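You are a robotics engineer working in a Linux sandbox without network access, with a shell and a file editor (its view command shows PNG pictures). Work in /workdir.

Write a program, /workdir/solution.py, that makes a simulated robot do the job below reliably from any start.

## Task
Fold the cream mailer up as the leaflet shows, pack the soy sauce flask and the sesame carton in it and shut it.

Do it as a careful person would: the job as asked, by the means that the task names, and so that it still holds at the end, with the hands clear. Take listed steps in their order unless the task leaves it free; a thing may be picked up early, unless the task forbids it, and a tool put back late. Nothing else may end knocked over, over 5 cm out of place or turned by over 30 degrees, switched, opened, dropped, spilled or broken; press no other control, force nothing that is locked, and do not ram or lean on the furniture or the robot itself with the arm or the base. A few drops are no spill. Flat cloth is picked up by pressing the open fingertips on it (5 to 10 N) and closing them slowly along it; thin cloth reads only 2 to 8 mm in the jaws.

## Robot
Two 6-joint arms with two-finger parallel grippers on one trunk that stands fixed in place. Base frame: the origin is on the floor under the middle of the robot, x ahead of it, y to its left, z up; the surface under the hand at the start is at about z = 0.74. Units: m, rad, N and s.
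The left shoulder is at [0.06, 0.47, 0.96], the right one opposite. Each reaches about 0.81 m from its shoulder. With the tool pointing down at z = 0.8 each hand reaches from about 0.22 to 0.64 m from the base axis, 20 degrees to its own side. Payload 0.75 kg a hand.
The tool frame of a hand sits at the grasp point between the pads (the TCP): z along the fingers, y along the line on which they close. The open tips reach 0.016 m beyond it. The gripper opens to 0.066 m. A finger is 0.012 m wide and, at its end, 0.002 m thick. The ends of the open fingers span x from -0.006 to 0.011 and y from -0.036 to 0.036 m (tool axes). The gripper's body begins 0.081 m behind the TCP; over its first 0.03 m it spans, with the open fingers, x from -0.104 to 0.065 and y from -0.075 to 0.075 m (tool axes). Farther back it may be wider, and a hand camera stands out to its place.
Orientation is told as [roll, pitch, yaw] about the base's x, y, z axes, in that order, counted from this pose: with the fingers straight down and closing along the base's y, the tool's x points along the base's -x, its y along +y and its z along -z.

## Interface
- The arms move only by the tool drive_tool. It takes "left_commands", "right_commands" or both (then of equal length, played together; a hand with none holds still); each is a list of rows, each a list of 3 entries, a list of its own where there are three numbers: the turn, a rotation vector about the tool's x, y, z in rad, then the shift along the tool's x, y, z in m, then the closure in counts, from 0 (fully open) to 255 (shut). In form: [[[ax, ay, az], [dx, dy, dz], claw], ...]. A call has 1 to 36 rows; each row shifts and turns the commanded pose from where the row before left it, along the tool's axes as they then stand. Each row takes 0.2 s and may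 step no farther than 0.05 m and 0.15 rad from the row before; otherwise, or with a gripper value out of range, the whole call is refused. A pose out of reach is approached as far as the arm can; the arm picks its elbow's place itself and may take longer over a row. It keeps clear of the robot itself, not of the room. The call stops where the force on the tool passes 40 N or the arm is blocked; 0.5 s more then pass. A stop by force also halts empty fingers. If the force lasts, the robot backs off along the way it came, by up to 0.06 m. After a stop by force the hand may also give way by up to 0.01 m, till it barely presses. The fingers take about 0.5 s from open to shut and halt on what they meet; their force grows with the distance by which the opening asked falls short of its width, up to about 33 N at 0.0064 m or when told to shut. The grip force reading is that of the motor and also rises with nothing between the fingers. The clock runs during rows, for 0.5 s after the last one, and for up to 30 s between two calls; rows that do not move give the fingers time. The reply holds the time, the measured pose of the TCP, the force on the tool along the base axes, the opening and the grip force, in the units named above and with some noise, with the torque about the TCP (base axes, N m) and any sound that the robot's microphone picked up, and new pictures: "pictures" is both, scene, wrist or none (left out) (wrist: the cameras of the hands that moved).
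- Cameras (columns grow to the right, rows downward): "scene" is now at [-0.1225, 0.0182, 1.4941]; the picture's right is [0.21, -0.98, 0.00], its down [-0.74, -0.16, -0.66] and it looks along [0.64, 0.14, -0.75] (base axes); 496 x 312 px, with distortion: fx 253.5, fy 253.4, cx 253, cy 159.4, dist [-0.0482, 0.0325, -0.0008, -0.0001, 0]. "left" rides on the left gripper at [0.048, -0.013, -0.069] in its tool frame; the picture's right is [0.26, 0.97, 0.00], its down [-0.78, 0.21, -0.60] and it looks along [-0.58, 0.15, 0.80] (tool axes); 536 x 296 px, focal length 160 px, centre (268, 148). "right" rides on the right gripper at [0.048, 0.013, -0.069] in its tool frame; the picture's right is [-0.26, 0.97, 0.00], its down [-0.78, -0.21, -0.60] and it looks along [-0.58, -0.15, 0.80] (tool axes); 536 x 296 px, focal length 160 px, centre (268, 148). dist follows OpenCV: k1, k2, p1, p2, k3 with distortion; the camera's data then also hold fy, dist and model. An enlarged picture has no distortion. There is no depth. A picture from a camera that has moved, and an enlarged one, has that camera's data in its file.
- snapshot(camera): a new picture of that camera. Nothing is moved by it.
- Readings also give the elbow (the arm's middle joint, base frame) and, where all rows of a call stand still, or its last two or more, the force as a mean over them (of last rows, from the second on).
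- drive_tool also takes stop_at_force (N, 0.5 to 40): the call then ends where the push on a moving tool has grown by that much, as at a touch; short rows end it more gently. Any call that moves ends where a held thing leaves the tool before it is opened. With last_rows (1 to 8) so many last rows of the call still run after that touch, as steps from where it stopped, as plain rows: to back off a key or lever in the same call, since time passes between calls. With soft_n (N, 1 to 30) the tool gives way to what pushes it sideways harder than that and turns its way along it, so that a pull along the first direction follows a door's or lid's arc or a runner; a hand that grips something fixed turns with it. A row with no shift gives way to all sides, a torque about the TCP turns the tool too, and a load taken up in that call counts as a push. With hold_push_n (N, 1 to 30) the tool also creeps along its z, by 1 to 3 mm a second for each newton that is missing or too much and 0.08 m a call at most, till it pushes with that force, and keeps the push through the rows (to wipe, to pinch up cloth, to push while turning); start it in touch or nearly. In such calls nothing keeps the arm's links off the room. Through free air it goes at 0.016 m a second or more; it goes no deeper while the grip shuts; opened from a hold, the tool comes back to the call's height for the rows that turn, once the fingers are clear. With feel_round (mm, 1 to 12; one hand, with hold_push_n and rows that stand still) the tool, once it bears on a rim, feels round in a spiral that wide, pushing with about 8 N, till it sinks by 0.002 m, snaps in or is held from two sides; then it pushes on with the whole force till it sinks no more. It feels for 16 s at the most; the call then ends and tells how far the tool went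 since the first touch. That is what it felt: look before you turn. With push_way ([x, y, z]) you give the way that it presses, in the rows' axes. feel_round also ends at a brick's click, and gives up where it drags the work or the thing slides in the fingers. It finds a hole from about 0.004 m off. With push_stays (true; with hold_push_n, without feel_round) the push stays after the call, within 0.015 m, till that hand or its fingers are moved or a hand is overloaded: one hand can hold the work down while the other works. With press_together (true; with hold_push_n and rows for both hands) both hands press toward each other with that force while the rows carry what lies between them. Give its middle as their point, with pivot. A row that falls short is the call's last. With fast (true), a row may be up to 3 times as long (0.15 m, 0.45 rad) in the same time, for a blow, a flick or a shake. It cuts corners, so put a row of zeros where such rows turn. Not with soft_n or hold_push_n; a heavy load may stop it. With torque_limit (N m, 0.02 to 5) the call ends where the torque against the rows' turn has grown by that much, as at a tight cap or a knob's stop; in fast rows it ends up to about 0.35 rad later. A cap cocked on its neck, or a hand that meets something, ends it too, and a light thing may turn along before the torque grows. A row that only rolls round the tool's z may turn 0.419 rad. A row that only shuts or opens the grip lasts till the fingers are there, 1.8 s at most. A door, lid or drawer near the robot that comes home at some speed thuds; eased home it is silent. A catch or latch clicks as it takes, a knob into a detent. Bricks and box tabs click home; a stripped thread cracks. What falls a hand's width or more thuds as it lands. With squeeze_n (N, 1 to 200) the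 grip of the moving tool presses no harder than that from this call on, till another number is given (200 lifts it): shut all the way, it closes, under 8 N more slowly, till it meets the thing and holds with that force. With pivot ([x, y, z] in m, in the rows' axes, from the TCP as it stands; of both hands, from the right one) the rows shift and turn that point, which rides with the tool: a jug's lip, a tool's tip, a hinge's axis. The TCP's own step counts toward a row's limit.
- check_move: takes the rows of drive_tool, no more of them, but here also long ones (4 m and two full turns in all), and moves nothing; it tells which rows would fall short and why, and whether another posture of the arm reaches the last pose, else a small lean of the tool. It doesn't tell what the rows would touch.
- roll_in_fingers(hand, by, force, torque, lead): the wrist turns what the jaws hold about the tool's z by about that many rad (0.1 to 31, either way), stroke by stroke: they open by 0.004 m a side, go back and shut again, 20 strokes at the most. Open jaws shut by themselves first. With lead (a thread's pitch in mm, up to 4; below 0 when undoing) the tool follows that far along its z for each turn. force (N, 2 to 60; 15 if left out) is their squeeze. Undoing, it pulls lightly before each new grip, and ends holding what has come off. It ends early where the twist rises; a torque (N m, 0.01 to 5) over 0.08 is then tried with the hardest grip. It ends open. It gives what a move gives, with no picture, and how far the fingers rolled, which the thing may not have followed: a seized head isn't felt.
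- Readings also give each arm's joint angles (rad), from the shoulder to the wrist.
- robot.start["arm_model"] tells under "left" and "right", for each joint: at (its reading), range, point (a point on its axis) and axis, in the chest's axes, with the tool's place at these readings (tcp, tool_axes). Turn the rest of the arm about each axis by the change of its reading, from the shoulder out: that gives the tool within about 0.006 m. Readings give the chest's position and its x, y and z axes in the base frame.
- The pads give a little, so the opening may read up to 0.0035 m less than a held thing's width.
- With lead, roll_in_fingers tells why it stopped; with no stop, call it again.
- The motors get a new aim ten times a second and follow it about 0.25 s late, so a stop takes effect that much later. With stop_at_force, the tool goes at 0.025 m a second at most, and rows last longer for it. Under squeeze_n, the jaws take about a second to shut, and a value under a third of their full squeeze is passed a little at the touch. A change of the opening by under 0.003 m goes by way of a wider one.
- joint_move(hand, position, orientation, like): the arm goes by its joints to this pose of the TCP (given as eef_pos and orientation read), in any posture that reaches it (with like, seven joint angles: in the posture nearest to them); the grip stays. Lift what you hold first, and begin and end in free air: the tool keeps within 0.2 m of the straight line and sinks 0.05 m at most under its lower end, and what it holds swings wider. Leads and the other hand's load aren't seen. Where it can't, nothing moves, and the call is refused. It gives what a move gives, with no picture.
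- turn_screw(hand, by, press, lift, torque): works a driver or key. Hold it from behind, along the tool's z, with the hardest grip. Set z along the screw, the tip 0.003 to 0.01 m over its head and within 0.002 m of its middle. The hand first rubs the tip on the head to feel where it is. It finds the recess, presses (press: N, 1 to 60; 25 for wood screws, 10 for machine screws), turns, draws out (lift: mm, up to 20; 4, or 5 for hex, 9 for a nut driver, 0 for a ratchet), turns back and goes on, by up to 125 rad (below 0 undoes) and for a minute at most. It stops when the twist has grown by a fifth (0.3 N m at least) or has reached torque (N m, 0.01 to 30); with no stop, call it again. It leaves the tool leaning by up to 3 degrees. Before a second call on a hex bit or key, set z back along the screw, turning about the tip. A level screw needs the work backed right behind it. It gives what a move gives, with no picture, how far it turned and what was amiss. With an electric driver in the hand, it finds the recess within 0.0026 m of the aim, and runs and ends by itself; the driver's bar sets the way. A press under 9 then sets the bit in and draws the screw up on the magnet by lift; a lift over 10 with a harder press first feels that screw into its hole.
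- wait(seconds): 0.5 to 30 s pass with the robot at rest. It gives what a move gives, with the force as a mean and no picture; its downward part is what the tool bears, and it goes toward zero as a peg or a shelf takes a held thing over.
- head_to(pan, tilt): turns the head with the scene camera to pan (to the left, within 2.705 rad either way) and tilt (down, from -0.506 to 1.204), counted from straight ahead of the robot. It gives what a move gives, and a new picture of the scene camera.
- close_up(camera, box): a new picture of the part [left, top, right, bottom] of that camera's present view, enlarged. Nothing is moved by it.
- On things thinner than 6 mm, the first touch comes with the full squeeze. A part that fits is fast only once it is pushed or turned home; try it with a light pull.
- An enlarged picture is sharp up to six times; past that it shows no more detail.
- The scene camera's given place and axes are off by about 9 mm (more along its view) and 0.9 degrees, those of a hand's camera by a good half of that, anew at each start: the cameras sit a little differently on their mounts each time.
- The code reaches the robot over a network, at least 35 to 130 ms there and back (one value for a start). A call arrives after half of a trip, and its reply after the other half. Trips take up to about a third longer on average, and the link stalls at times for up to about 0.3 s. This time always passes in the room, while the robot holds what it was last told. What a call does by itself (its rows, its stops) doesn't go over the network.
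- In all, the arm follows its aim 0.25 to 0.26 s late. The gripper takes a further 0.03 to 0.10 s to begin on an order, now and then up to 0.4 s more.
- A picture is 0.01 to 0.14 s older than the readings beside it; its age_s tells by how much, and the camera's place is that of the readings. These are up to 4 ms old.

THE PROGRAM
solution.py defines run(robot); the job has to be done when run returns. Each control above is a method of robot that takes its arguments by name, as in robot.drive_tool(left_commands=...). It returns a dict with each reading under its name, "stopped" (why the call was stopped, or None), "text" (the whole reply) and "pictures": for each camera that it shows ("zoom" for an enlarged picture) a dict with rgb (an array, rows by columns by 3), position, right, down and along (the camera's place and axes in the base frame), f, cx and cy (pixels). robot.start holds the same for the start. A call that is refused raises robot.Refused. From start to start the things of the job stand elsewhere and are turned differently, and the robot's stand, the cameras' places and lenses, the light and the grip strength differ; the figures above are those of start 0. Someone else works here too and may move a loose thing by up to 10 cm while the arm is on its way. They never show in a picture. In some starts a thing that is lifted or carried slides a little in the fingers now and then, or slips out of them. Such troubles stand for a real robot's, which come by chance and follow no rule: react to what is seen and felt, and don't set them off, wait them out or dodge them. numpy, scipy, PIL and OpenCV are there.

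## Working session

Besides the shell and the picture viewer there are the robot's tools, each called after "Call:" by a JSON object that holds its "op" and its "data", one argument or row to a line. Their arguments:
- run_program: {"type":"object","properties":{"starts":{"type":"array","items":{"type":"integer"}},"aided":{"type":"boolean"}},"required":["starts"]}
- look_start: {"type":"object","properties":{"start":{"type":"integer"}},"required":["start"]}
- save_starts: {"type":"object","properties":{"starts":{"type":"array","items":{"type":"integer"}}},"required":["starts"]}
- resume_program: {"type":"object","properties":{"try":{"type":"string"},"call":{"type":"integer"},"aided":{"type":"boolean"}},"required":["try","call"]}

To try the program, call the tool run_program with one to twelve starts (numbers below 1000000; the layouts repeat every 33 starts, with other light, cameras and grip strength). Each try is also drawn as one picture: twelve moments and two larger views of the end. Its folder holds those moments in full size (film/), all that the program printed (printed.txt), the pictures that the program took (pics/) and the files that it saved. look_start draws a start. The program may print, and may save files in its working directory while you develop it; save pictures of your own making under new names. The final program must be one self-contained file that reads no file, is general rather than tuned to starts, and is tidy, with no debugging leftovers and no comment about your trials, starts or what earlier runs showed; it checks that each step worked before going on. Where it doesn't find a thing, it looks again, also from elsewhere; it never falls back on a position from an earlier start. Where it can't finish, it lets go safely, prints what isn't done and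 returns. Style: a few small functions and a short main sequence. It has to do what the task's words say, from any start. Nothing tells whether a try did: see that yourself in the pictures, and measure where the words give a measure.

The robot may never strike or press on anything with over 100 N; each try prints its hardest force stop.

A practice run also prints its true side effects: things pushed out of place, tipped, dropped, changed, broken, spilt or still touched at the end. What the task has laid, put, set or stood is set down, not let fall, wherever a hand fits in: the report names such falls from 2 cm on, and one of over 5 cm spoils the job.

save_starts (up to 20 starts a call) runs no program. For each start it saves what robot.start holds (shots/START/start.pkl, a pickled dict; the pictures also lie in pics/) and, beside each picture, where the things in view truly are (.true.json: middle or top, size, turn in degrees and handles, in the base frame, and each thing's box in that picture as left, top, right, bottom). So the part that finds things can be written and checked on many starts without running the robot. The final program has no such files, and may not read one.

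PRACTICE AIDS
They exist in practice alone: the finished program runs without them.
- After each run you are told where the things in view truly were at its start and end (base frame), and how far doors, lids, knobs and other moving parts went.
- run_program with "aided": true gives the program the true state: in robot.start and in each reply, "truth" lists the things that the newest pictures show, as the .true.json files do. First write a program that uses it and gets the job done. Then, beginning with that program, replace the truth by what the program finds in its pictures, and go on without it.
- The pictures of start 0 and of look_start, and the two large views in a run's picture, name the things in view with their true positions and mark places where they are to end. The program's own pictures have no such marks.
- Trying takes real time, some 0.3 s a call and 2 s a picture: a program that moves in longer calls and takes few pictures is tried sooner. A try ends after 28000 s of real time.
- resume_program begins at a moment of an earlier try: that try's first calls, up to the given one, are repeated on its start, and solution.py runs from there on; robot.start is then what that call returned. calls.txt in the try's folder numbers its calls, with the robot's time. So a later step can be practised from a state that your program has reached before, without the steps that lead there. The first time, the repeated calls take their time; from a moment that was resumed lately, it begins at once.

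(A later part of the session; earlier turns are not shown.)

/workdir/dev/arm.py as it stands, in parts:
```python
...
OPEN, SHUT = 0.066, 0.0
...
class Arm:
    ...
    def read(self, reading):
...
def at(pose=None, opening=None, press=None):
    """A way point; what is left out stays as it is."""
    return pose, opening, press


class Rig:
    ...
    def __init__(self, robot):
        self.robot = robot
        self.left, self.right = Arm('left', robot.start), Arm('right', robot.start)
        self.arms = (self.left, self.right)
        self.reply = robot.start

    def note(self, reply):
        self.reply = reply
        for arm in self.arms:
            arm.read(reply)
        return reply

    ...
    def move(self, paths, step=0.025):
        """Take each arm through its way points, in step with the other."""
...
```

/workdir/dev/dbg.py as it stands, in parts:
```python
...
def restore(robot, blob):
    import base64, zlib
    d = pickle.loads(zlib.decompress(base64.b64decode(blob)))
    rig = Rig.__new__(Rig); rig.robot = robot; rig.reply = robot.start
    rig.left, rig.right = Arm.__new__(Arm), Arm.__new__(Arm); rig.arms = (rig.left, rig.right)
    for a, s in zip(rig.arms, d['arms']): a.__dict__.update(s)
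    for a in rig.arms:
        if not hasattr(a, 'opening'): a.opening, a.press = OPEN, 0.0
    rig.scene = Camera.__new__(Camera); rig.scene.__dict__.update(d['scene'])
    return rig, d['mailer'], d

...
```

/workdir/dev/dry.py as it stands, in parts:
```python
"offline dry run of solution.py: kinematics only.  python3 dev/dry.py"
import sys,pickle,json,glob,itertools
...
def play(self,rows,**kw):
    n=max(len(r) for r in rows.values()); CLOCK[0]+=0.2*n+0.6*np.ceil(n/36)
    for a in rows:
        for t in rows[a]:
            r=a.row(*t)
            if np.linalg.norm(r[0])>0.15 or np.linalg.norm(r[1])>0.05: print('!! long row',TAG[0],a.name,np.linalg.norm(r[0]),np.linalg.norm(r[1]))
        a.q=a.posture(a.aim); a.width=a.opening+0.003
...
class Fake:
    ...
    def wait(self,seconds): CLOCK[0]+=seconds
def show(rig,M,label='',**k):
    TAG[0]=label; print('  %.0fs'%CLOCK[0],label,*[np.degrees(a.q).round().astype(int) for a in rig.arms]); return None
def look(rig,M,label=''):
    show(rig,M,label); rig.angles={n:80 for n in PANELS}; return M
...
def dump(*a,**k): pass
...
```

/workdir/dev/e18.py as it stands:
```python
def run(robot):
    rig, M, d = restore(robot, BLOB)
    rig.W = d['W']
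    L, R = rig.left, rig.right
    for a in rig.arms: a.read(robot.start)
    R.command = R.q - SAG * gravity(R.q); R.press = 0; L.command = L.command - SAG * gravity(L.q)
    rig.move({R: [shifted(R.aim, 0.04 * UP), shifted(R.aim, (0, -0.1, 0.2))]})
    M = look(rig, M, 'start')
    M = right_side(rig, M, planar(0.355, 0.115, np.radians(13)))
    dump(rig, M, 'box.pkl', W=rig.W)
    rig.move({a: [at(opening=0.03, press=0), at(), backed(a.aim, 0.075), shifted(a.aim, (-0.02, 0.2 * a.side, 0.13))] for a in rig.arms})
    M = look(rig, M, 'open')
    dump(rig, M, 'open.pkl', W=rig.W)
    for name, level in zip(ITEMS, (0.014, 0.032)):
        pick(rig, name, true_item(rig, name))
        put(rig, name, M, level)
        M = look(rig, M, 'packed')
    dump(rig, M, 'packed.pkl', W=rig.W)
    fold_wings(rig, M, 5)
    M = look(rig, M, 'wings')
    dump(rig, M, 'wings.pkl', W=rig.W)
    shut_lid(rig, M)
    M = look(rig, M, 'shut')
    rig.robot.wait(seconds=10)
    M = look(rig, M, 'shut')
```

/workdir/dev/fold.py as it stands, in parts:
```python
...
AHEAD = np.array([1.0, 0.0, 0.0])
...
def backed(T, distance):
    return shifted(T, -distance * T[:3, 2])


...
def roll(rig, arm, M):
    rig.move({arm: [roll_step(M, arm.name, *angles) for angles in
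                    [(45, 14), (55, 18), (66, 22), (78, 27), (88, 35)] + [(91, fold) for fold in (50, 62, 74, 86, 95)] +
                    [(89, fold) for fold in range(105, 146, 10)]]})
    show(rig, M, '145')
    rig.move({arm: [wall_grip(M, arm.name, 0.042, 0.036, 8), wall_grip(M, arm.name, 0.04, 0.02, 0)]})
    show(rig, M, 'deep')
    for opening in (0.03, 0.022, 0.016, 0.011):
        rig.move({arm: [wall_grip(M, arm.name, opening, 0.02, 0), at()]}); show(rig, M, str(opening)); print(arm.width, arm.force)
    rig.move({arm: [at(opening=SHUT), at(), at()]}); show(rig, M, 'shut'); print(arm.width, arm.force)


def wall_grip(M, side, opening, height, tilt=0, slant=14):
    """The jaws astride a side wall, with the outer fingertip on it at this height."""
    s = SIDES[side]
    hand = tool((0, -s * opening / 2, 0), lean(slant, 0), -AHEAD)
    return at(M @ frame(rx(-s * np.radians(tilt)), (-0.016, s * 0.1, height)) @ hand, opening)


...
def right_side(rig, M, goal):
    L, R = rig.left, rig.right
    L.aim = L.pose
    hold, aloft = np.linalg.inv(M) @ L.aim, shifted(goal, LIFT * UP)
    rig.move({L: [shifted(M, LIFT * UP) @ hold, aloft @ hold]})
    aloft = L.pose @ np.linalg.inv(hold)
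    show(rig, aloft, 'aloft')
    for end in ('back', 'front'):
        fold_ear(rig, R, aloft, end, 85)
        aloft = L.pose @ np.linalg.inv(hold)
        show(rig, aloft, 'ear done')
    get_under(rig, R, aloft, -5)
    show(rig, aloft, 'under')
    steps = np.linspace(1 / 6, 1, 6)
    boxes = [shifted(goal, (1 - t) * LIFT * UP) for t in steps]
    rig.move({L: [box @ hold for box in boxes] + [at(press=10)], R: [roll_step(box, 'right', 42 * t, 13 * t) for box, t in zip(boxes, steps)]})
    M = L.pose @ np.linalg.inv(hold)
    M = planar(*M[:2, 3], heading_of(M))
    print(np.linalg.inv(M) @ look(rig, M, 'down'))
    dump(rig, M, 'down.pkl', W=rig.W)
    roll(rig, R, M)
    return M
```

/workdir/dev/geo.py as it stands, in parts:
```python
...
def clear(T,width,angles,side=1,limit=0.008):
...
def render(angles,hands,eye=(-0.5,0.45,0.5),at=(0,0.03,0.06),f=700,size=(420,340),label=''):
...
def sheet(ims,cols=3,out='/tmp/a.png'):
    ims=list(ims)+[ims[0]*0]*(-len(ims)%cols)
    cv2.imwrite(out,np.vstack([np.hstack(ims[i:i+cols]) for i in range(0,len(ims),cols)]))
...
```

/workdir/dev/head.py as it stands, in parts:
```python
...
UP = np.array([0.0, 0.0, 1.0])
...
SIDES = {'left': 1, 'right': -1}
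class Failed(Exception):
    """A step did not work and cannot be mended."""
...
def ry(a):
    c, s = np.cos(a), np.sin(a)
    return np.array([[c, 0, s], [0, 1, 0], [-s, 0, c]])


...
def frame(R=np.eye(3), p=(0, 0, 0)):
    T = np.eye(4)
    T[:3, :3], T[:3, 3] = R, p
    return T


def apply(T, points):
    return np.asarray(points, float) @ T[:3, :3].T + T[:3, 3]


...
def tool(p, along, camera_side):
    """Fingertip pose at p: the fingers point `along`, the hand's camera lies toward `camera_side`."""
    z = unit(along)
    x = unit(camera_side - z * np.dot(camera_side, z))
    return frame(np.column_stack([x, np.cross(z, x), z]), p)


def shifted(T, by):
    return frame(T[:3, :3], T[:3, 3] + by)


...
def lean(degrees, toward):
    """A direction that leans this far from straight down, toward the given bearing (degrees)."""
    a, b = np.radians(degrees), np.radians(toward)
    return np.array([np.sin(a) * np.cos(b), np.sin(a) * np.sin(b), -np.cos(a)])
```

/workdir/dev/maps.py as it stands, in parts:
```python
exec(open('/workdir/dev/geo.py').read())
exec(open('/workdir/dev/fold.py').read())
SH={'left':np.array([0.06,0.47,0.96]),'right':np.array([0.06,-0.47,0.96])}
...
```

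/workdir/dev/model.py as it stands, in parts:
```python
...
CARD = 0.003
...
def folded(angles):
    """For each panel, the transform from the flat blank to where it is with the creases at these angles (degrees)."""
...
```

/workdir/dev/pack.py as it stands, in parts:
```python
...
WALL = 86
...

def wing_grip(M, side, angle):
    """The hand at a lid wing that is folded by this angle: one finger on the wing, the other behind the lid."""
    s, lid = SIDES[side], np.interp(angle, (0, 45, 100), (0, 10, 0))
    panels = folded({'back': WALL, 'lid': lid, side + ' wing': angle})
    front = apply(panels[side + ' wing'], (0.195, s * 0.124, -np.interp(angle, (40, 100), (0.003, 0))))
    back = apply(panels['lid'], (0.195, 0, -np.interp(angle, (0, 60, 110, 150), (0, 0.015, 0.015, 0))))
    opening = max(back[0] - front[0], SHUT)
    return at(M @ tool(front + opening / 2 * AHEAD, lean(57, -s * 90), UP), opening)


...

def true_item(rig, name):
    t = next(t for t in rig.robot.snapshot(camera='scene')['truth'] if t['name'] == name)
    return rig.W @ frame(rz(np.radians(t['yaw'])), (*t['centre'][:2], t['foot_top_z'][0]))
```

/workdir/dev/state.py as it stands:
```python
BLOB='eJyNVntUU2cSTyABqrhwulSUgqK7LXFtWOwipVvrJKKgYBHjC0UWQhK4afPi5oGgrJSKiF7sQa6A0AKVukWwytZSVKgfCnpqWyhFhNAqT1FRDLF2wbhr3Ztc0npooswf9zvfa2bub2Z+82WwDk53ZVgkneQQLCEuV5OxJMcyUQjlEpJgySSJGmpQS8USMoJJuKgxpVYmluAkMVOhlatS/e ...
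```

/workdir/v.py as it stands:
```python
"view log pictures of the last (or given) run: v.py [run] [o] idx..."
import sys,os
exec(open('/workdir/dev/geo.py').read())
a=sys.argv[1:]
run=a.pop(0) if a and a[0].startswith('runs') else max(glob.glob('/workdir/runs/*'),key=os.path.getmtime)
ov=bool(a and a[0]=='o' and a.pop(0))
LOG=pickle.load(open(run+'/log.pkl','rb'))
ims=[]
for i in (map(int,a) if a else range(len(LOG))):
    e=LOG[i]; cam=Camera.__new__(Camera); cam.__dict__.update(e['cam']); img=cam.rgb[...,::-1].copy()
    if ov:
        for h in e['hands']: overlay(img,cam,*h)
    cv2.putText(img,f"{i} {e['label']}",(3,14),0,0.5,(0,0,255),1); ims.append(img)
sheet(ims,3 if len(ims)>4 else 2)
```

View /tmp/a.png

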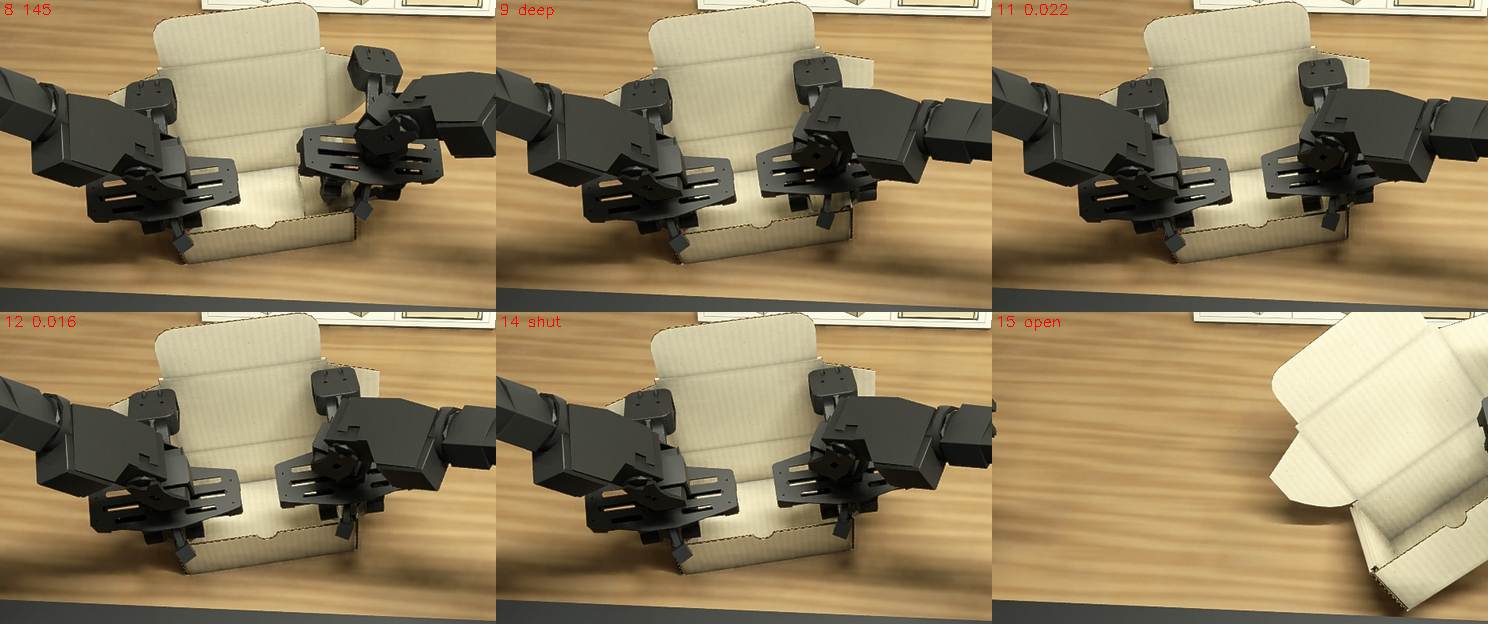

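```bash
cd /workdir && python3 - <<'E'
s=open('dev/fold.py').read()
a=s.index("    rig.move({arm: [wall_grip(M, arm.name, 0.042, 0.036, 8)")
b=s.index("def wall_grip")
s=s[:a]+'''    rig.heard = ''
    rig.move({arm: [wall_grip(M, arm.name, 0.042, 0.036, 8), wall_grip(M, arm.name, 0.04, 0.022)]})
    show(rig, M, 'deep')
    rig.move({arm: [wall_grip(M, arm.name, opening, 0.022) for opening in np.repeat((0.03, 0.022, 0.016, 0.011, 0.008), 2)] + [at()]})
    show(rig, M, 'closed'); print(arm.width, arm.force)
    for _ in range(4):
        rig.move({arm: [wall_grip(M, arm.name, 0.008, height) for height in (0.018, 0.014, 0.014)] + [at(opening=SHUT), at()]})
        show(rig, M, 'dragged'); print(arm.width, arm.force)
        if 'click' in rig.heard:
            return
        rig.move({arm: [at(opening=0.013), at(), wall_grip(M, arm.name, 0.013, 0.024), at(opening=0.008), at(), at()]})
        show(rig, M, 'again'); print(arm.width, arm.force)
    raise Failed(f'the {arm.name} tabs did not click home')


'''+s[b:]
s=s.replace("    L.aim = L.pose\n    hold, aloft","    L.aim = L.pose\n    hold, aloft")
open('dev/fold.py','w').write(s)
s=open('dev/arm.py').read()
s=s.replace("""        self.reply = reply
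        for arm in self.arms:""","""        self.reply = reply
        self.heard += ' '.join(re.findall('heard:.*', reply['text']))
        for arm in self.arms:""").replace("        self.reply = robot.start\n","        self.reply, self.heard = robot.start, ''\n")
open('dev/arm.py','w').write(s)
s=open('dev/dbg.py').read()
s=s.replace("rig.reply = robot.start\n","rig.reply = robot.start; rig.heard = ''\n")
open('dev/dbg.py','w').write(s)
s=open('dev/dry.py').read()
s=s.replace("    n=max(len(r) for r in rows.values());","    self.heard='click'; n=max(len(r) for r in rows.values());")
open('dev/dry.py','w').write(s)
E
./build.sh fold.py pack.py dbg.py state_044.py e18.py && python3 dev/dry.py | grep -c .
```

```text
51
```

Call:
{"op": "resume_program", "data": {
  "try": "044_start1",
  "call": 140,
  "aided": true
}}

```text
start 1: the program ran to its end; ended at 403 s after 87 calls; force stops 1, the hardest at 40 N; side effects: none; picture: runs/049_start1/film.png
truly, at the start (base frame, m): cream mailer middle [0.362, 0.128, 0.741], turned -91.0 degrees; soy sauce flask middle [0.405, -0.341, 0.759], turned 124.0 degrees; cream mailer inside top [0.366, 0.128, 0.743], turned -91.0 degrees; sesame carton middle [0.357, -0.268, 0.758], turned 117.0 degrees; cream mailer front wall middle [0.269, 0.129, 0.741], turned to 0.0 degrees (shut 90.0, open 0.0); cream mailer right outer wall middle [0.36, -0.004, 0.741], turned to -0.0 degrees (shut 90.0, open 0.0); cream mailer back wall middle [0.454, 0.127, 0.741], turned to -0.0 degrees (shut 90.0, open 0.0); cream mailer right front ear middle [0.269, 0.008, 0.741], turned to -0.0 degrees (shut 90.0, open 0.0); cream mailer right wall top middle [0.36, -0.041, 0.741], turned to 0.0 degrees (shut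 90.0, open 0.0); cream mailer right back ear middle [0.452, 0.006, 0.741], turned to 0.0 degrees (shut 90.0, open 0.0); cream mailer left outer wall middle [0.363, 0.26, 0.741], turned to -0.0 degrees (shut 90.0, open 0.0); cream mailer left front ear middle [0.272, 0.25, 0.741], turned to -0.0 degrees (shut 90.0, open 0.0); yellow board middle [0.384, -0.304, 0.744], turned 121.0 degrees; cream mailer left back ear middle [0.454, 0.249, 0.741], turned to 0.0 degrees (shut 90.0, open 0.0); cream mailer right inner wall middle [0.36, -0.077, 0.741], turned to 0.0 degrees (shut 90.0, open 0.0); cream mailer left wall top middle [0.363, 0.297, 0.741], turned to 0.0 degrees (shut 90.0, open 0.0)
truly, at the end (base frame, m): cream mailer middle [0.238, 0.089, 0.741], turned -90.0 degrees; soy sauce flask middle [0.238, 0.093, 0.754], turned -2.0 degrees; cream mailer inside top [0.242, 0.089, 0.743], turned -90.0 degrees; sesame carton middle [0.24, 0.093, 0.775], turned -1.0 degrees; cream mailer tuck flap middle [0.19, 0.089, 0.908], turned to -1.2 degrees (shut 90.0, open 0.0); cream mailer lid middle [0.254, 0.089, 0.848], turned to 45.7 degrees (shut 90.0, open 0.0); cream mailer left lid wing middle [0.256, 0.2, 0.851], turned to -8.3 degrees (shut 90.0, open 0.0); cream mailer right lid wing middle [0.256, -0.023, 0.851], turned to -10.1 degrees (shut 90.0, open 0.0); cream mailer left wall top middle [0.238, 0.184, 0.808], turned to 92.8 degrees (shut 90.0, open 0.0); cream mailer right wall top middle [0.238, -0.007, 0.809], turned to 90.1 degrees (shut 90.0, open 0.0); cream mailer back wall middle [0.296, 0.089, 0.775], turned to 91.1 degrees (shut 90.0, open 0.0); cream mailer left inner wall middle [0.238, 0.18, 0.775], turned to 86.5 degrees (shut 90.0, open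 0.0); cream mailer front wall middle [0.177, 0.089, 0.775], turned to 87.2 degrees (shut 90.0, open 0.0); cream mailer left outer wall middle [0.238, 0.187, 0.775], turned to 89.6 degrees (shut 90.0, open 0.0); cream mailer left front ear middle [0.204, 0.184, 0.775], turned to 89.5 degrees (shut 90.0, open 0.0); cream mailer right back ear middle [0.27, -0.006, 0.773], turned to 89.5 degrees (shut 90.0, open 0.0)
truly, parts that move: cream mailer front wall turns from 90 (shut) to 0 (open) degrees: 0 at the start, 0 to 87.2 on the way, 87.2 at the end; cream mailer right outer wall turns from 90 (shut) to 0 (open) degrees: -0 at the start, -0.6 to 90.2 on the way, 89.6 at the end; cream mailer back wall turns from 90 (shut) to 0 (open) degrees: -0 at the start, -0 to 91.2 on the way, 91.1 at the end; cream mailer right front ear turns from 90 (shut) to 0 (open) degrees: -0 at the start, -6.9 to 147.7 on the way, 89.5 at the end; cream mailer right wall top turns from 90 (shut) to 0 (open) degrees: 0 at the start, 0 to 98.8 on the way, 90.1 at the end; cream mailer right back ear turns from 90 (shut) to 0 (open) degrees: 0 at the start, -10.5 to 144 on the way, 89.5 at the end; cream mailer left outer wall turns from 90 (shut) to 0 (open) degrees: -0 at the start, -0 to 90.3 on the way, 89.6 at the end; cream mailer left front ear turns from 90 (shut) to 0 (open) degrees: -0 at the start, -0 to 89.9 on the way, 89.5 at the end

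23 let go |  @344,125,741 14/0 back=85 front=86 Rinner=99 Rtop=80 Linner=97 Ltop=82 Router=90 Rbe=90 Rfe=90 Louter=90 Lbe=90 | L [ 10 296 157] R [ 2  5 40]
24 packed |  @344,125,741 14/0 Rtop=80 Router=90 Rfe=90 Rinner=99 Rbe=90 front=86 back=85 Ltop=82 | L [ 10 296 157] R [ -15 -147  103]
STATE packed.pkl t 355.6
25 wing 40 |  @305,116,742 16/0 Ltop=82 Rtop=80 Lbe=90 Rbe=90 Louter=90 Linner=97 Router=90 Rinner=99 | L [ 50 126 136] R [  54 -120  135]
26 wing 100 |  @286,115,741 16/0 Lbe=90 Ltop=82 Rbe=90 Rtop=80 back=86 Linner=97 Louter=90 Rinner=99 | L [ 56  88 139] R [ 60 -85 141]
27 wing 145 |  @286,115,741 16/0 Lbe=90 back=86 Rbe=90 Rtop=80 Ltop=82 Linner=97 Rinner=99 Louter=90 | L [ 56  63 138] R [ 57 -57 140]
28 wing 175 |  @286,115,741 16/0 back=86 Lbe=90 Rbe=90 Rtop=80 Ltop=82 Linner=97 Rinner=99 Louter=90 | L [ 64  56 137] R [ 66 -51 140]
29 squeezed |  @286,115,741 16/0 back=86 Lbe=90 Rbe=90 Rtop=80 Ltop=82 Linner=97 Rinner=99 Louter=90 | L [ 65  57 136] R [ 66 -50 140]
0.0 0.0
30 wings |  @283,115,741 15/0 Ltop=82 Lbe=90 Rtop=80 Rbe=90 Louter=90 Linner=97 Router=90 Rinner=99 | L [ 52 182 158] R [  53 -177  156]
STATE wings.pkl t 371.6
31 tuck 27 20 |  @261,103,744 13/3 lid=14 Ltop=82 back=91 Lbe=90 Linner=97 Rtop=81 Louter=90 Rbe=90 Lfe=90 | L [ 29   7 185] R [ 109 -185  157]
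32 tuck 41 70 |  @242,90,744 0/2 lid=31 Ltop=82 back=91 Lbe=90 Linner=97 Louter=90 Lfe=90 Rtop=81 front=86 | L [ -6   4 144] R [ 109 -185  157]
33 tuck 50 114 |  @239,90,741 0/0 lid=41 Ltop=83 back=91 Linner=96 Lbe=90 Louter=90 Lfe=90 Rwing=-6 front=86 Rtop=82 | L [ -7   5 125] R [ 109 -185  157]
34 tuck 62 116 |  @239,90,741 0/0 lid=62 Lwing=-14 Ltop=89 back=91 Linner=90 Lbe=90 Louter=90 front=86 Lfe=90 Rtop=88 Rwing=-15 | L [-17   7 106] R [ 109 -185  157]
35 tuck 73 106 |  @239,90,741 0/0 lid=77 Ltop=92 back=91 Lwing=-21 Linner=88 Lbe=90 Louter=90 front=86 Lfe=90 Rtop=90 Rwing=-24 | L [-23   7  94] R [ 109 -185  157]
36 pressed |  @238,89,741 0/0 lid=79 Ltop=93 back=91 Lwing=-21 tuck flap=-12 Linner=87 front=87 Louter=90 Lbe=90 Lfe=90 Rtop=90 Rinner=89 | L [-35   2  86] R [ 109 -185  158]
37 shut |  @238,89,741 0/0 lid=46 Lwing=-8 Rwing=-10 Ltop=93 Rtop=90 back=91 Linner=86 front=87 Louter=90 Lbe=90 Lfe=90 | L [-33   2 216] R [ 109 -185  158] stops so far: 1, the hardest at 40 N
38 shut |  @238,89,741 0/0 lid=46 Lwing=-8 Rwing=-10 Ltop=93 Rtop=90 back=91 Linner=86 front=87 Louter=90 Lbe=90 Lfe=90 | L [ 12  19 216] R [ 198 -125  158] stops so far: 1, the hardest at 40 N
```

```bash
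cd /workdir && cut -c1-220 runs/049_start1/printed.txt | sed -n 12,50p; python3 v.py runs/049_start1 o 14 15 17 18 22 24 25 26 31; grep -n "355.6\|35[45]\.[0-9]" runs/049_start1/calls.txt
```

```text
 [ 0.      0.      0.      1.    ]]
STATE down.pkl t 302.7
8 145 |  @340,128,741 12/0 Lfe=90 Rfe=90 Linner=99 Louter=90 Rtop=99 Router=90 Rinner=42 Ltop=81 Lbe=90 Rbe=90 front=87 | L [-20  95  26] R [-23 -86  40]
9 deep |  @341,128,741 12/0 Lfe=90 Rfe=90 Rinner=48 Linner=99 Louter=90 Router=90 Ltop=81 Rtop=99 Rbe=90 Lbe=90 front=87 back=86 | L [-20  95  26] R [-16 -80  21]
10 closed |  @342,128,741 13/0 Lfe=90 Rfe=90 Rinner=109 Router=90 Linner=99 Louter=90 Ltop=81 Rtop=71 Rbe=90 Lbe=90 front=87 | L [-20  96  26] R [-17 -95  22]
0.0082 [ 6.1 12.2 -0.6]
11 dragged |  @342,128,741 13/0 Lfe=90 Rfe=90 Rinner=108 Router=90 Linner=99 Louter=90 Ltop=81 Rtop=72 Rbe=90 Lbe=90 front=87 | L [-20  96  26] R [-17 -94  21]
0.0082 [-3.5 -5.  15.2]
12 again |  @341,127,743 12/1 Lfe=90 Rfe=90 Router=90 Rinner=100 Linner=99 Louter=90 Ltop=82 Rtop=80 Rbe=90 Lbe=90 front=87 | L [-20  95  25] R [-19 -96  15] heard: click, click
0.0088 [ 0.3  0.6 -5.3]
13 dragged |  @341,127,741 12/0 Lfe=90 Rfe=90 Router=90 Rinner=100 Linner=98 Louter=90 Ltop=82 Rtop=80 Rbe=90 Lbe=90 front=87 | L [-20  94  25] R [-19 -96  11]
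0.0083 [-3.8 -3.2  5.9]
STATE box.pkl t 318.1
14 open |  @341,126,741 12/0 Ltop=82 Rtop=80 Rfe=90 Louter=90 Router=90 Lbe=90 Linner=97 Lfe=90 Rinner=99 | L [  6 291 158] R [ -83 -285  143]
STATE open.pkl t 322.1
15 around |  @341,126,741 12/0 Ltop=82 Louter=90 Lbe=90 Linner=97 Lfe=90 back=86 | L [ 693 -322  149] R [-1  5  7]
16 lifted |  @341,126,741 12/0 Ltop=82 Louter=90 Linner=97 Lbe=90 Lfe=90 back=86 | L [ 694 -322  149] R [  1   5 107]
0.0495
17 in |  @345,125,741 14/0 front=87 back=86 Rinner=99 Linner=97 Router=90 Rfe=90 Rtop=80 Rbe=90 Louter=90 Lfe=90 Ltop=82 Lbe=90 | L [  5 294 157] R [ 3  3 21]
0.0495
18 let go |  @344,125,741 14/0 front=86 back=86 Rinner=99 Linner=97 Router=90 Rtop=80 Louter=90 Rfe=90 Rbe=90 Ltop=82 Lfe=90 Lbe=90 | L [  5 295 157] R [ 4  5 22]
19 packed |  @344,125,741 14/0 Rtop=80 Router=90 Rfe=90 Rinner=99 Rbe=90 front=86 back=86 Ltop=82 | L [  5 295 157] R [ -14 -146  104]
20 around |  @344,125,741 14/0 Ltop=82 Louter=90 Lbe=90 Linner=97 Lfe=90 Rfe=90 Router=90 Rtop=80 Rinner=99 | L [ 642 -245  149] R [0 4 9]
21 lifted |  @344,125,741 14/0 Ltop=82 Louter=90 Lbe=90 Linner=97 Lfe=90 Rtop=80 Rfe=90 | L [ 642 -245  149] R [ -1   4 109]
0.0502
22 in |  @344,125,741 14/0 back=86 front=86 Rinner=99 Rtop=80 Linner=97 Router=90 Ltop=82 Rbe=90 Rfe=90 Louter=90 Lbe=90 | L [ 10 296 157] R [ 2  5 40]
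0.0502
23 let go |  @344,125,741 14/0 back=85 front=86 Rinner=99 Rtop=80 Linner=97 Ltop=82 Router=90 Rbe=90 Rfe=90 Louter=90 Lbe=90 | L [ 10 296 157] R [ 2  5 40]
24 packed |  @344,125,741 14/0 Rtop=80 Router=90 Rfe=90 Rinner=99 Rbe=90 front=86 back=85 Ltop=82 | L [ 10 296 157] R [ -15 -147  103]
STATE packed.pkl t 355.6
25 wing 40 |  @305,116,742 16/0 Ltop=82 Rtop=80 Lbe=90 Rbe=90 Louter=90 Linner=97 Router=90 Rinner=99 | L [ 50 126 136] R [  54 -120  135]
26 wing 100 |  @286,115,741 16/0 Lbe=90 Ltop=82 Rbe=90 Rtop=80 back=86 Linner=97 Louter=90 Rinner=99 | L [ 56  88 139] R [ 60 -85 141]
27 wing 145 |  @286,115,741 16/0 Lbe=90 back=86 Rbe=90 Rtop=80 Ltop=82 Linner=97 Rinner=99 Louter=90 | L [ 56  63 138] R [ 57 -57 140]
28 wing 175 |  @286,115,741 16/0 back=86 Lbe=90 Rbe=90 Rtop=80 Ltop=82 Linner=97 Rinner=99 Louter=90 | L [ 64  56 137] R [ 66 -51 140]
29 squeezed |  @286,115,741 16/0 back=86 Lbe=90 Rbe=90 Rtop=80 Ltop=82 Linner=97 Rinner=99 Louter=90 | L [ 65  57 136] R [ 66 -50 140]
0.0 0.0
30 wings |  @283,115,741 15/0 Ltop=82 Lbe=90 Rtop=80 Rbe=90 Louter=90 Linner=97 Router=90 Rinner=99 | L [ 52 182 158] R [  53 -177  156]
STATE wings.pkl t 371.6
31 tuck 27 20 |  @261,103,744 13/3 lid=14 Ltop=82 back=91 Lbe=90 Linner=97 Rtop=81 Louter=90 Rbe=90 Lfe=90 | L [ 29   7 185] R [ 109 -185  157]
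195:195 355.6 s drive_tool
196:196 355.7 s close_up
```

View /tmp/a.png

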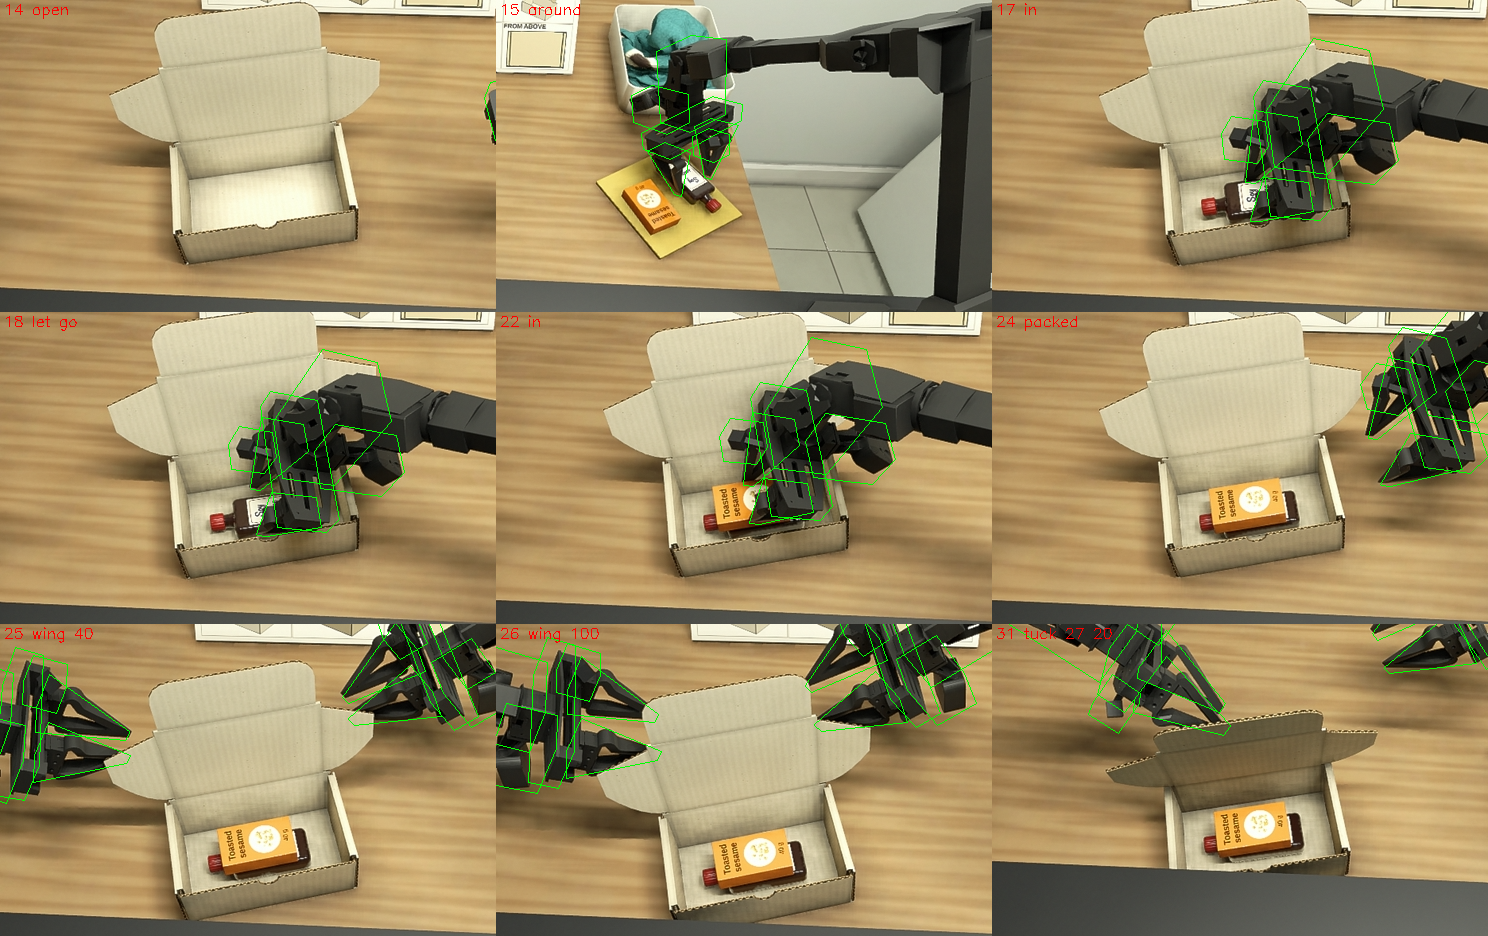

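```bash
cd /workdir
python3 dev/blob.py runs/049_start1/packed.pkl && cp dev/state.py dev/state_049_196.py
python3 - <<'E'
s=open('/workdir/dev/pack.py').read()
a=s.index("def wing_grip"); b=s.index("def true_item")
s=s[:a]+'''def front_grip(side):
    s = SIDES[side]
    return folded({'front': 87})['front'] @ tool((-0.097, -s * 0.012, CARD / 2), (np.cos(0.45), -s * np.sin(0.45), 0), (0, -s, 0))


def hold_front(rig, arm, M):
    grip = M @ front_grip(arm.name)
    over = backed(grip, 0.05)
    rig.move({arm: [at(shifted(over, M[:3, :3] @ (-0.03, arm.side * 0.12, 0.03)), 0.036), shifted(over, -0.01 * M[:3, 0]), grip,
                    at(opening=SHUT), at(), at(press=8)]})
    show(rig, M, 'holding'); print(arm.width)


def leave_front(rig, arm, M):
    over = backed(arm.aim, 0.05)
    rig.move({arm: [at(opening=0.03, press=0), at(), shifted(over, -0.01 * M[:3, 0]), shifted(over, M[:3, :3] @ (-0.03, arm.side * 0.14, 0.04))]})


def wing_grip(M, side, angle):
    """The hand at a lid wing that is folded by this angle: one finger on the wing, the other behind the lid."""
    s, lid = SIDES[side], np.interp(angle, (0, 45, 100), (0, 12, 0))
    panels = folded({'back': WALL, 'lid': lid, side + ' wing': angle})
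    front = apply(panels[side + ' wing'], (0.192, s * 0.124, -np.interp(angle, (40, 100), (0.003, 0))))
    back = apply(panels['lid'], (0.192, 0, -np.interp(angle, (0, 60, 110, 150), (0, 0.015, 0.015, 0))))
    opening = max(back[0] - front[0], SHUT)
    return at(M @ tool(front + opening / 2 * AHEAD, lean(60, -s * 90), UP), opening)


def fold_wing(rig, arm, M, hold):
    def beside(angle, out, up):
        T, opening, _ = wing_grip(M, arm.name, angle)
        return at(shifted(T, arm.side * out * M[:3, 1] + up * UP), opening)
    rig.move({arm: [beside(-35, 0.07, 0.03), beside(-35, 0, 0)]})
    for part in (range(-20, 41, 15), range(55, 101, 15), range(115, 146, 15), (160, 175)):
        rig.move({arm: [wing_grip(M, arm.name, angle) for angle in part]})
        show(rig, M, 'wing %d' % part[-1])
    rig.move({arm: [at(opening=SHUT)] + [at()] * hold})
    show(rig, M, 'squeezed'); print(arm.width)
    rig.move({arm: [wing_grip(M, arm.name, angle) for angle in (160, 140, 120, 100, 80)] + [beside(80, 0.08, 0.02)]})


def flap_grip(flap, slant=np.radians(22)):
    lid = np.interp(flap, (0, 120), (0, -14))
    return folded({'back': WALL, 'lid': lid, 'flap': flap})['flap'] @ tool((0.268, 0.06, CARD / 2), (-np.sin(slant), -np.cos(slant), 0), -AHEAD)


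def crease_flap(rig, M):
    arm, grip = rig.left, M @ flap_grip(0)
    rig.move({arm: [at(shifted(backed(grip, 0.06), 0.04 * M[:3, 1]), OPEN), backed(grip, 0.045), grip, at(opening=SHUT), at(), at()]})
    show(rig, M, 'flap pinched'); print(arm.width)
    rig.move({arm: [M @ flap_grip(angle) for angle in range(10, 131, 15)]})
    show(rig, M, 'flap creased'); print(arm.width)
    rig.move({arm: [M @ flap_grip(angle) for angle in (110, 90, 70)] + [at(opening=0.035), at(), shifted(M @ flap_grip(70), 0.1 * M[:3, 1])]})


def tuck_grip(M, lid, flap, tilt=None):
    """The left hand astride the lid's front crease: one finger on the flap, the other on the lid.

    With a tilt given, the jaws are open and only the finger on the lid is placed."""
    panels = folded({'back': WALL, 'lid': lid, 'flap': flap})
    front, back = apply(panels['flap'], (0.273, 0, 0)), apply(panels['lid'], (0.203, 0, 0))
    span = back - front
    opening = OPEN if tilt is not None else min(np.linalg.norm(span), OPEN)
    tilt = np.arctan2(span[2], span[0]) if tilt is None else np.radians(tilt)
    hand = tool((-opening / 2, 0, 0), lean(np.interp(np.degrees(tilt), (-45, 0), (52, 5)) if lid < 60 else 5, -90), (0, 1, 0))
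    return at(M @ frame(ry(-tilt), back) @ hand, opening)


def shut_lid(rig, M):
    arm = rig.left
    start = tuck_grip(M, 0, 45)[0]
    rig.move({arm: [at(shifted(backed(start, 0.04), 0.1 * M[:3, 1] + 0.02 * UP), OPEN), shifted(backed(start, 0.04), 0.01 * UP), start]})
    show(rig, M, 'astride')
    rig.move({arm: [tuck_grip(M, *angles) for angles in ((2, 60), (5, 75), (7, 90), (8, 100))]})
    show(rig, M, 'squeezed')
    leave_front(rig, rig.right, M)
    for part in (((16, 106), (24, 110), (32, 113)), ((40, 114), (48, 114)), ((56, 114), (62, 114)), ((68, 112), (73, 106))):
        rig.move({arm: [tuck_grip(M, *angles) for angles in part]})
        show(rig, M, 'tuck %d %d' % part[-1])
    rig.move({arm: [tuck_grip(M, lid, 90, tilt) for lid, tilt in ((76, 15), (82, 5), (89, 0), (95, 0))] + [at(press=3)]})
    show(rig, M, 'pressed')
    rig.robot.wait(seconds=8)
    rig.move({arm: [at(shifted(arm.aim, 0.03 * UP), press=0), shifted(arm.aim, 0.12 * UP)]})


'''+s[b:]
open('/workdir/dev/pack.py','w').write(s)
E
cat > dev/e19.py <<'E'
def run(robot):
    rig, M, d = restore(robot, BLOB)
    rig.W = d['W']
    L, R = rig.left, rig.right
    for a in rig.arms: a.read(robot.start)
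    M = look(rig, M, 'start')
    hold_front(rig, L, M)
    M = look(rig, M, 'held')
    fold_wing(rig, R, M, 3)
    M = look(rig, M, 'wing')
    leave_front(rig, L, M)
    hold_front(rig, R, M)
    M = look(rig, M, 'held')
    crease_flap(rig, M)
    M = look(rig, M, 'flap')
    fold_wing(rig, L, M, 3)
    M = look(rig, M, 'wings')
    dump(rig, M, 'wings.pkl', W=rig.W)
    shut_lid(rig, M)
    M = look(rig, M, 'shut')
    rig.robot.wait(seconds=10)
    M = look(rig, M, 'shut')
E
./build.sh fold.py pack.py dbg.py state_049_196.py e19.py && python3 dev/dry.py
cat > /tmp/m.py <<'E'
exec(open('/workdir/dev/maps.py').read())
exec(open('/workdir/dev/pack.py').read())
B={'front':87,'back':86}
for s in SIDES: B.update({s+' front ear':90,s+' back ear':90,s+' outer':90,s+' top':81,s+' inner':99})
ims=[]
def case(label,ang,hands):
    A={**B,**ang}
    for T,w,s in hands: print(label,s,clear(T,w,A,s,0.006))
    ims.append(render(A,hands,eye=(-0.35,0.35,0.55),at=(0,0,0.1),f=620,label=label))
FL=(front_grip('left'),0.003,1); FR=(front_grip('right'),0.003,-1)
for a in (0,100,175):
    T,w,_=wing_grip(I,'right',a); case('wing %d'%a,{'right wing':a},[FL,(T,w,-1)])
for a in (0,70,125):
    case('flap %d'%a,{'right wing':97,'flap':a,'lid':-14*min(a,120)/120},[FR,(flap_grip(a),0.003,1)])
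for a in (40,175):
    T,w,_=wing_grip(I,'left',a); case('wing %d'%a,{'right wing':97,'left wing':a,'flap':62,'lid':12 if a==40 else 0},[FR,(T,w,1)])
for a in ((0,45),(8,100),(48,114),(73,106)):
    T,w,_=tuck_grip(I,*a); case('tuck %d %d'%a,{'right wing':97,'left wing':97,'flap':max(a[1],62),'lid':a[0]},[FR,(T,w,1)][a[0]>10:])
sheet(ims,4)
E
python3 /tmp/m.py
```

```text
  0s start [-20 -28 148   8  46 -38] [ 48  30  90  32  41 109]
  6s holding [ -56   21  123  -31   10 -131] [ 48  30  90  32  41 109]
0.003
  6s held [ -56   21  123  -31   10 -131] [ 48  30  90  32  41 109]
  10s wing 40 [ -56   21  123  -31   10 -131] [37 44 77 75 55 76]
  12s wing 100 [ -56   21  123  -31   10 -131] [40 47 69 73 54 82]
  13s wing 145 [ -56   21  123  -31   10 -131] [42 50 64 72 53 85]
  14s wing 175 [ -56   21  123  -31   10 -131] [43 52 59 71 53 88]
  15s squeezed [ -56   21  123  -31   10 -131] [43 52 59 71 53 88]
0.003
  18s wing [ -56   21  123  -31   10 -131] [30 38 82 73 60 73]
  25s holding [ -48  -19  152  -24   22 -132] [ 64  51  62  23  44 133]
0.003
  25s held [ -48  -19  152  -24   22 -132] [ 64  51  62  23  44 133]
  34s flap pinched [-14   7 130 -95  54 129] [ 64  51  62  23  44 133]
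0.003
wing 0 1 {'f+/front': 0, 'f-/front': 0}
wing 0 -1 {'f+/right wing': 1, 'f-/right wing': -6}
wing 100 1 {'f+/front': 0, 'f-/front': 0}
wing 100 -1 {'f-/right wing': -1}
wing 175 1 {'f+/front': 0, 'f-/front': 0}
wing 175 -1 {'f+/lid': -3, 'f+/right wing': -3, 'f-/lid': 3, 'f-/right wing': 0}
flap 0 -1 {'f+/front': 0, 'f-/front': 0}
flap 0 1 {'f+/flap': 0, 'f-/flap': 0}
flap 70 -1 {'f+/front': 0, 'f-/front': 0}
flap 70 1 {'f+/flap': 0, 'f-/flap': 0}
flap 125 -1 {'f+/front': 0, 'f-/front': 0}
flap 125 1 {'f+/flap': 0, 'f-/flap': 0, 'f-/left wing': 6, 'cam/left wing': 5}
wing 40 -1 {'f+/front': 0, 'f-/front': 0}
wing 40 1 {'f+/left wing': 1}
wing 175 -1 {'f+/front': 0, 'f-/front': 0}
wing 175 1 {'f+/lid': 3, 'f+/left wing': 0, 'f-/lid': -3, 'f-/left wing': -3}
tuck 0 45 -1 {'f+/front': 0, 'f-/front': 0}
tuck 0 45 1 {'f+/lid': -2, 'f-/flap': 4, 'cam/lid': 6}
tuck 8 100 -1 {'f+/front': 0, 'f-/front': 0, 'rail/flap': -1}
tuck 8 100 1 {'f+/lid': -2, 'f-/flap': -2, 'cam/lid': 0, 'cam/flap': 4, 'cam/left wing': 3}
tuck 48 114 1 {'f+/lid': 1, 'f-/flap': 1}
tuck 73 106 1 {'f+/lid': 1, 'f-/flap': 1}Traceback (most recent call last):
  File "/workdir/dev/dry.py", line 37, in <module>
    run(Fake())
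    ~~~^^^^^^^^
  File "<string>", line 1018, in run
  File "<string>", line 893, in crease_flap
  File "<string>", line 451, in move
  File "<string>", line 369, in line
  File "<string>", line 353, in posture
Failed: the left arm cannot reach [0.402 0.196 0.945]
```

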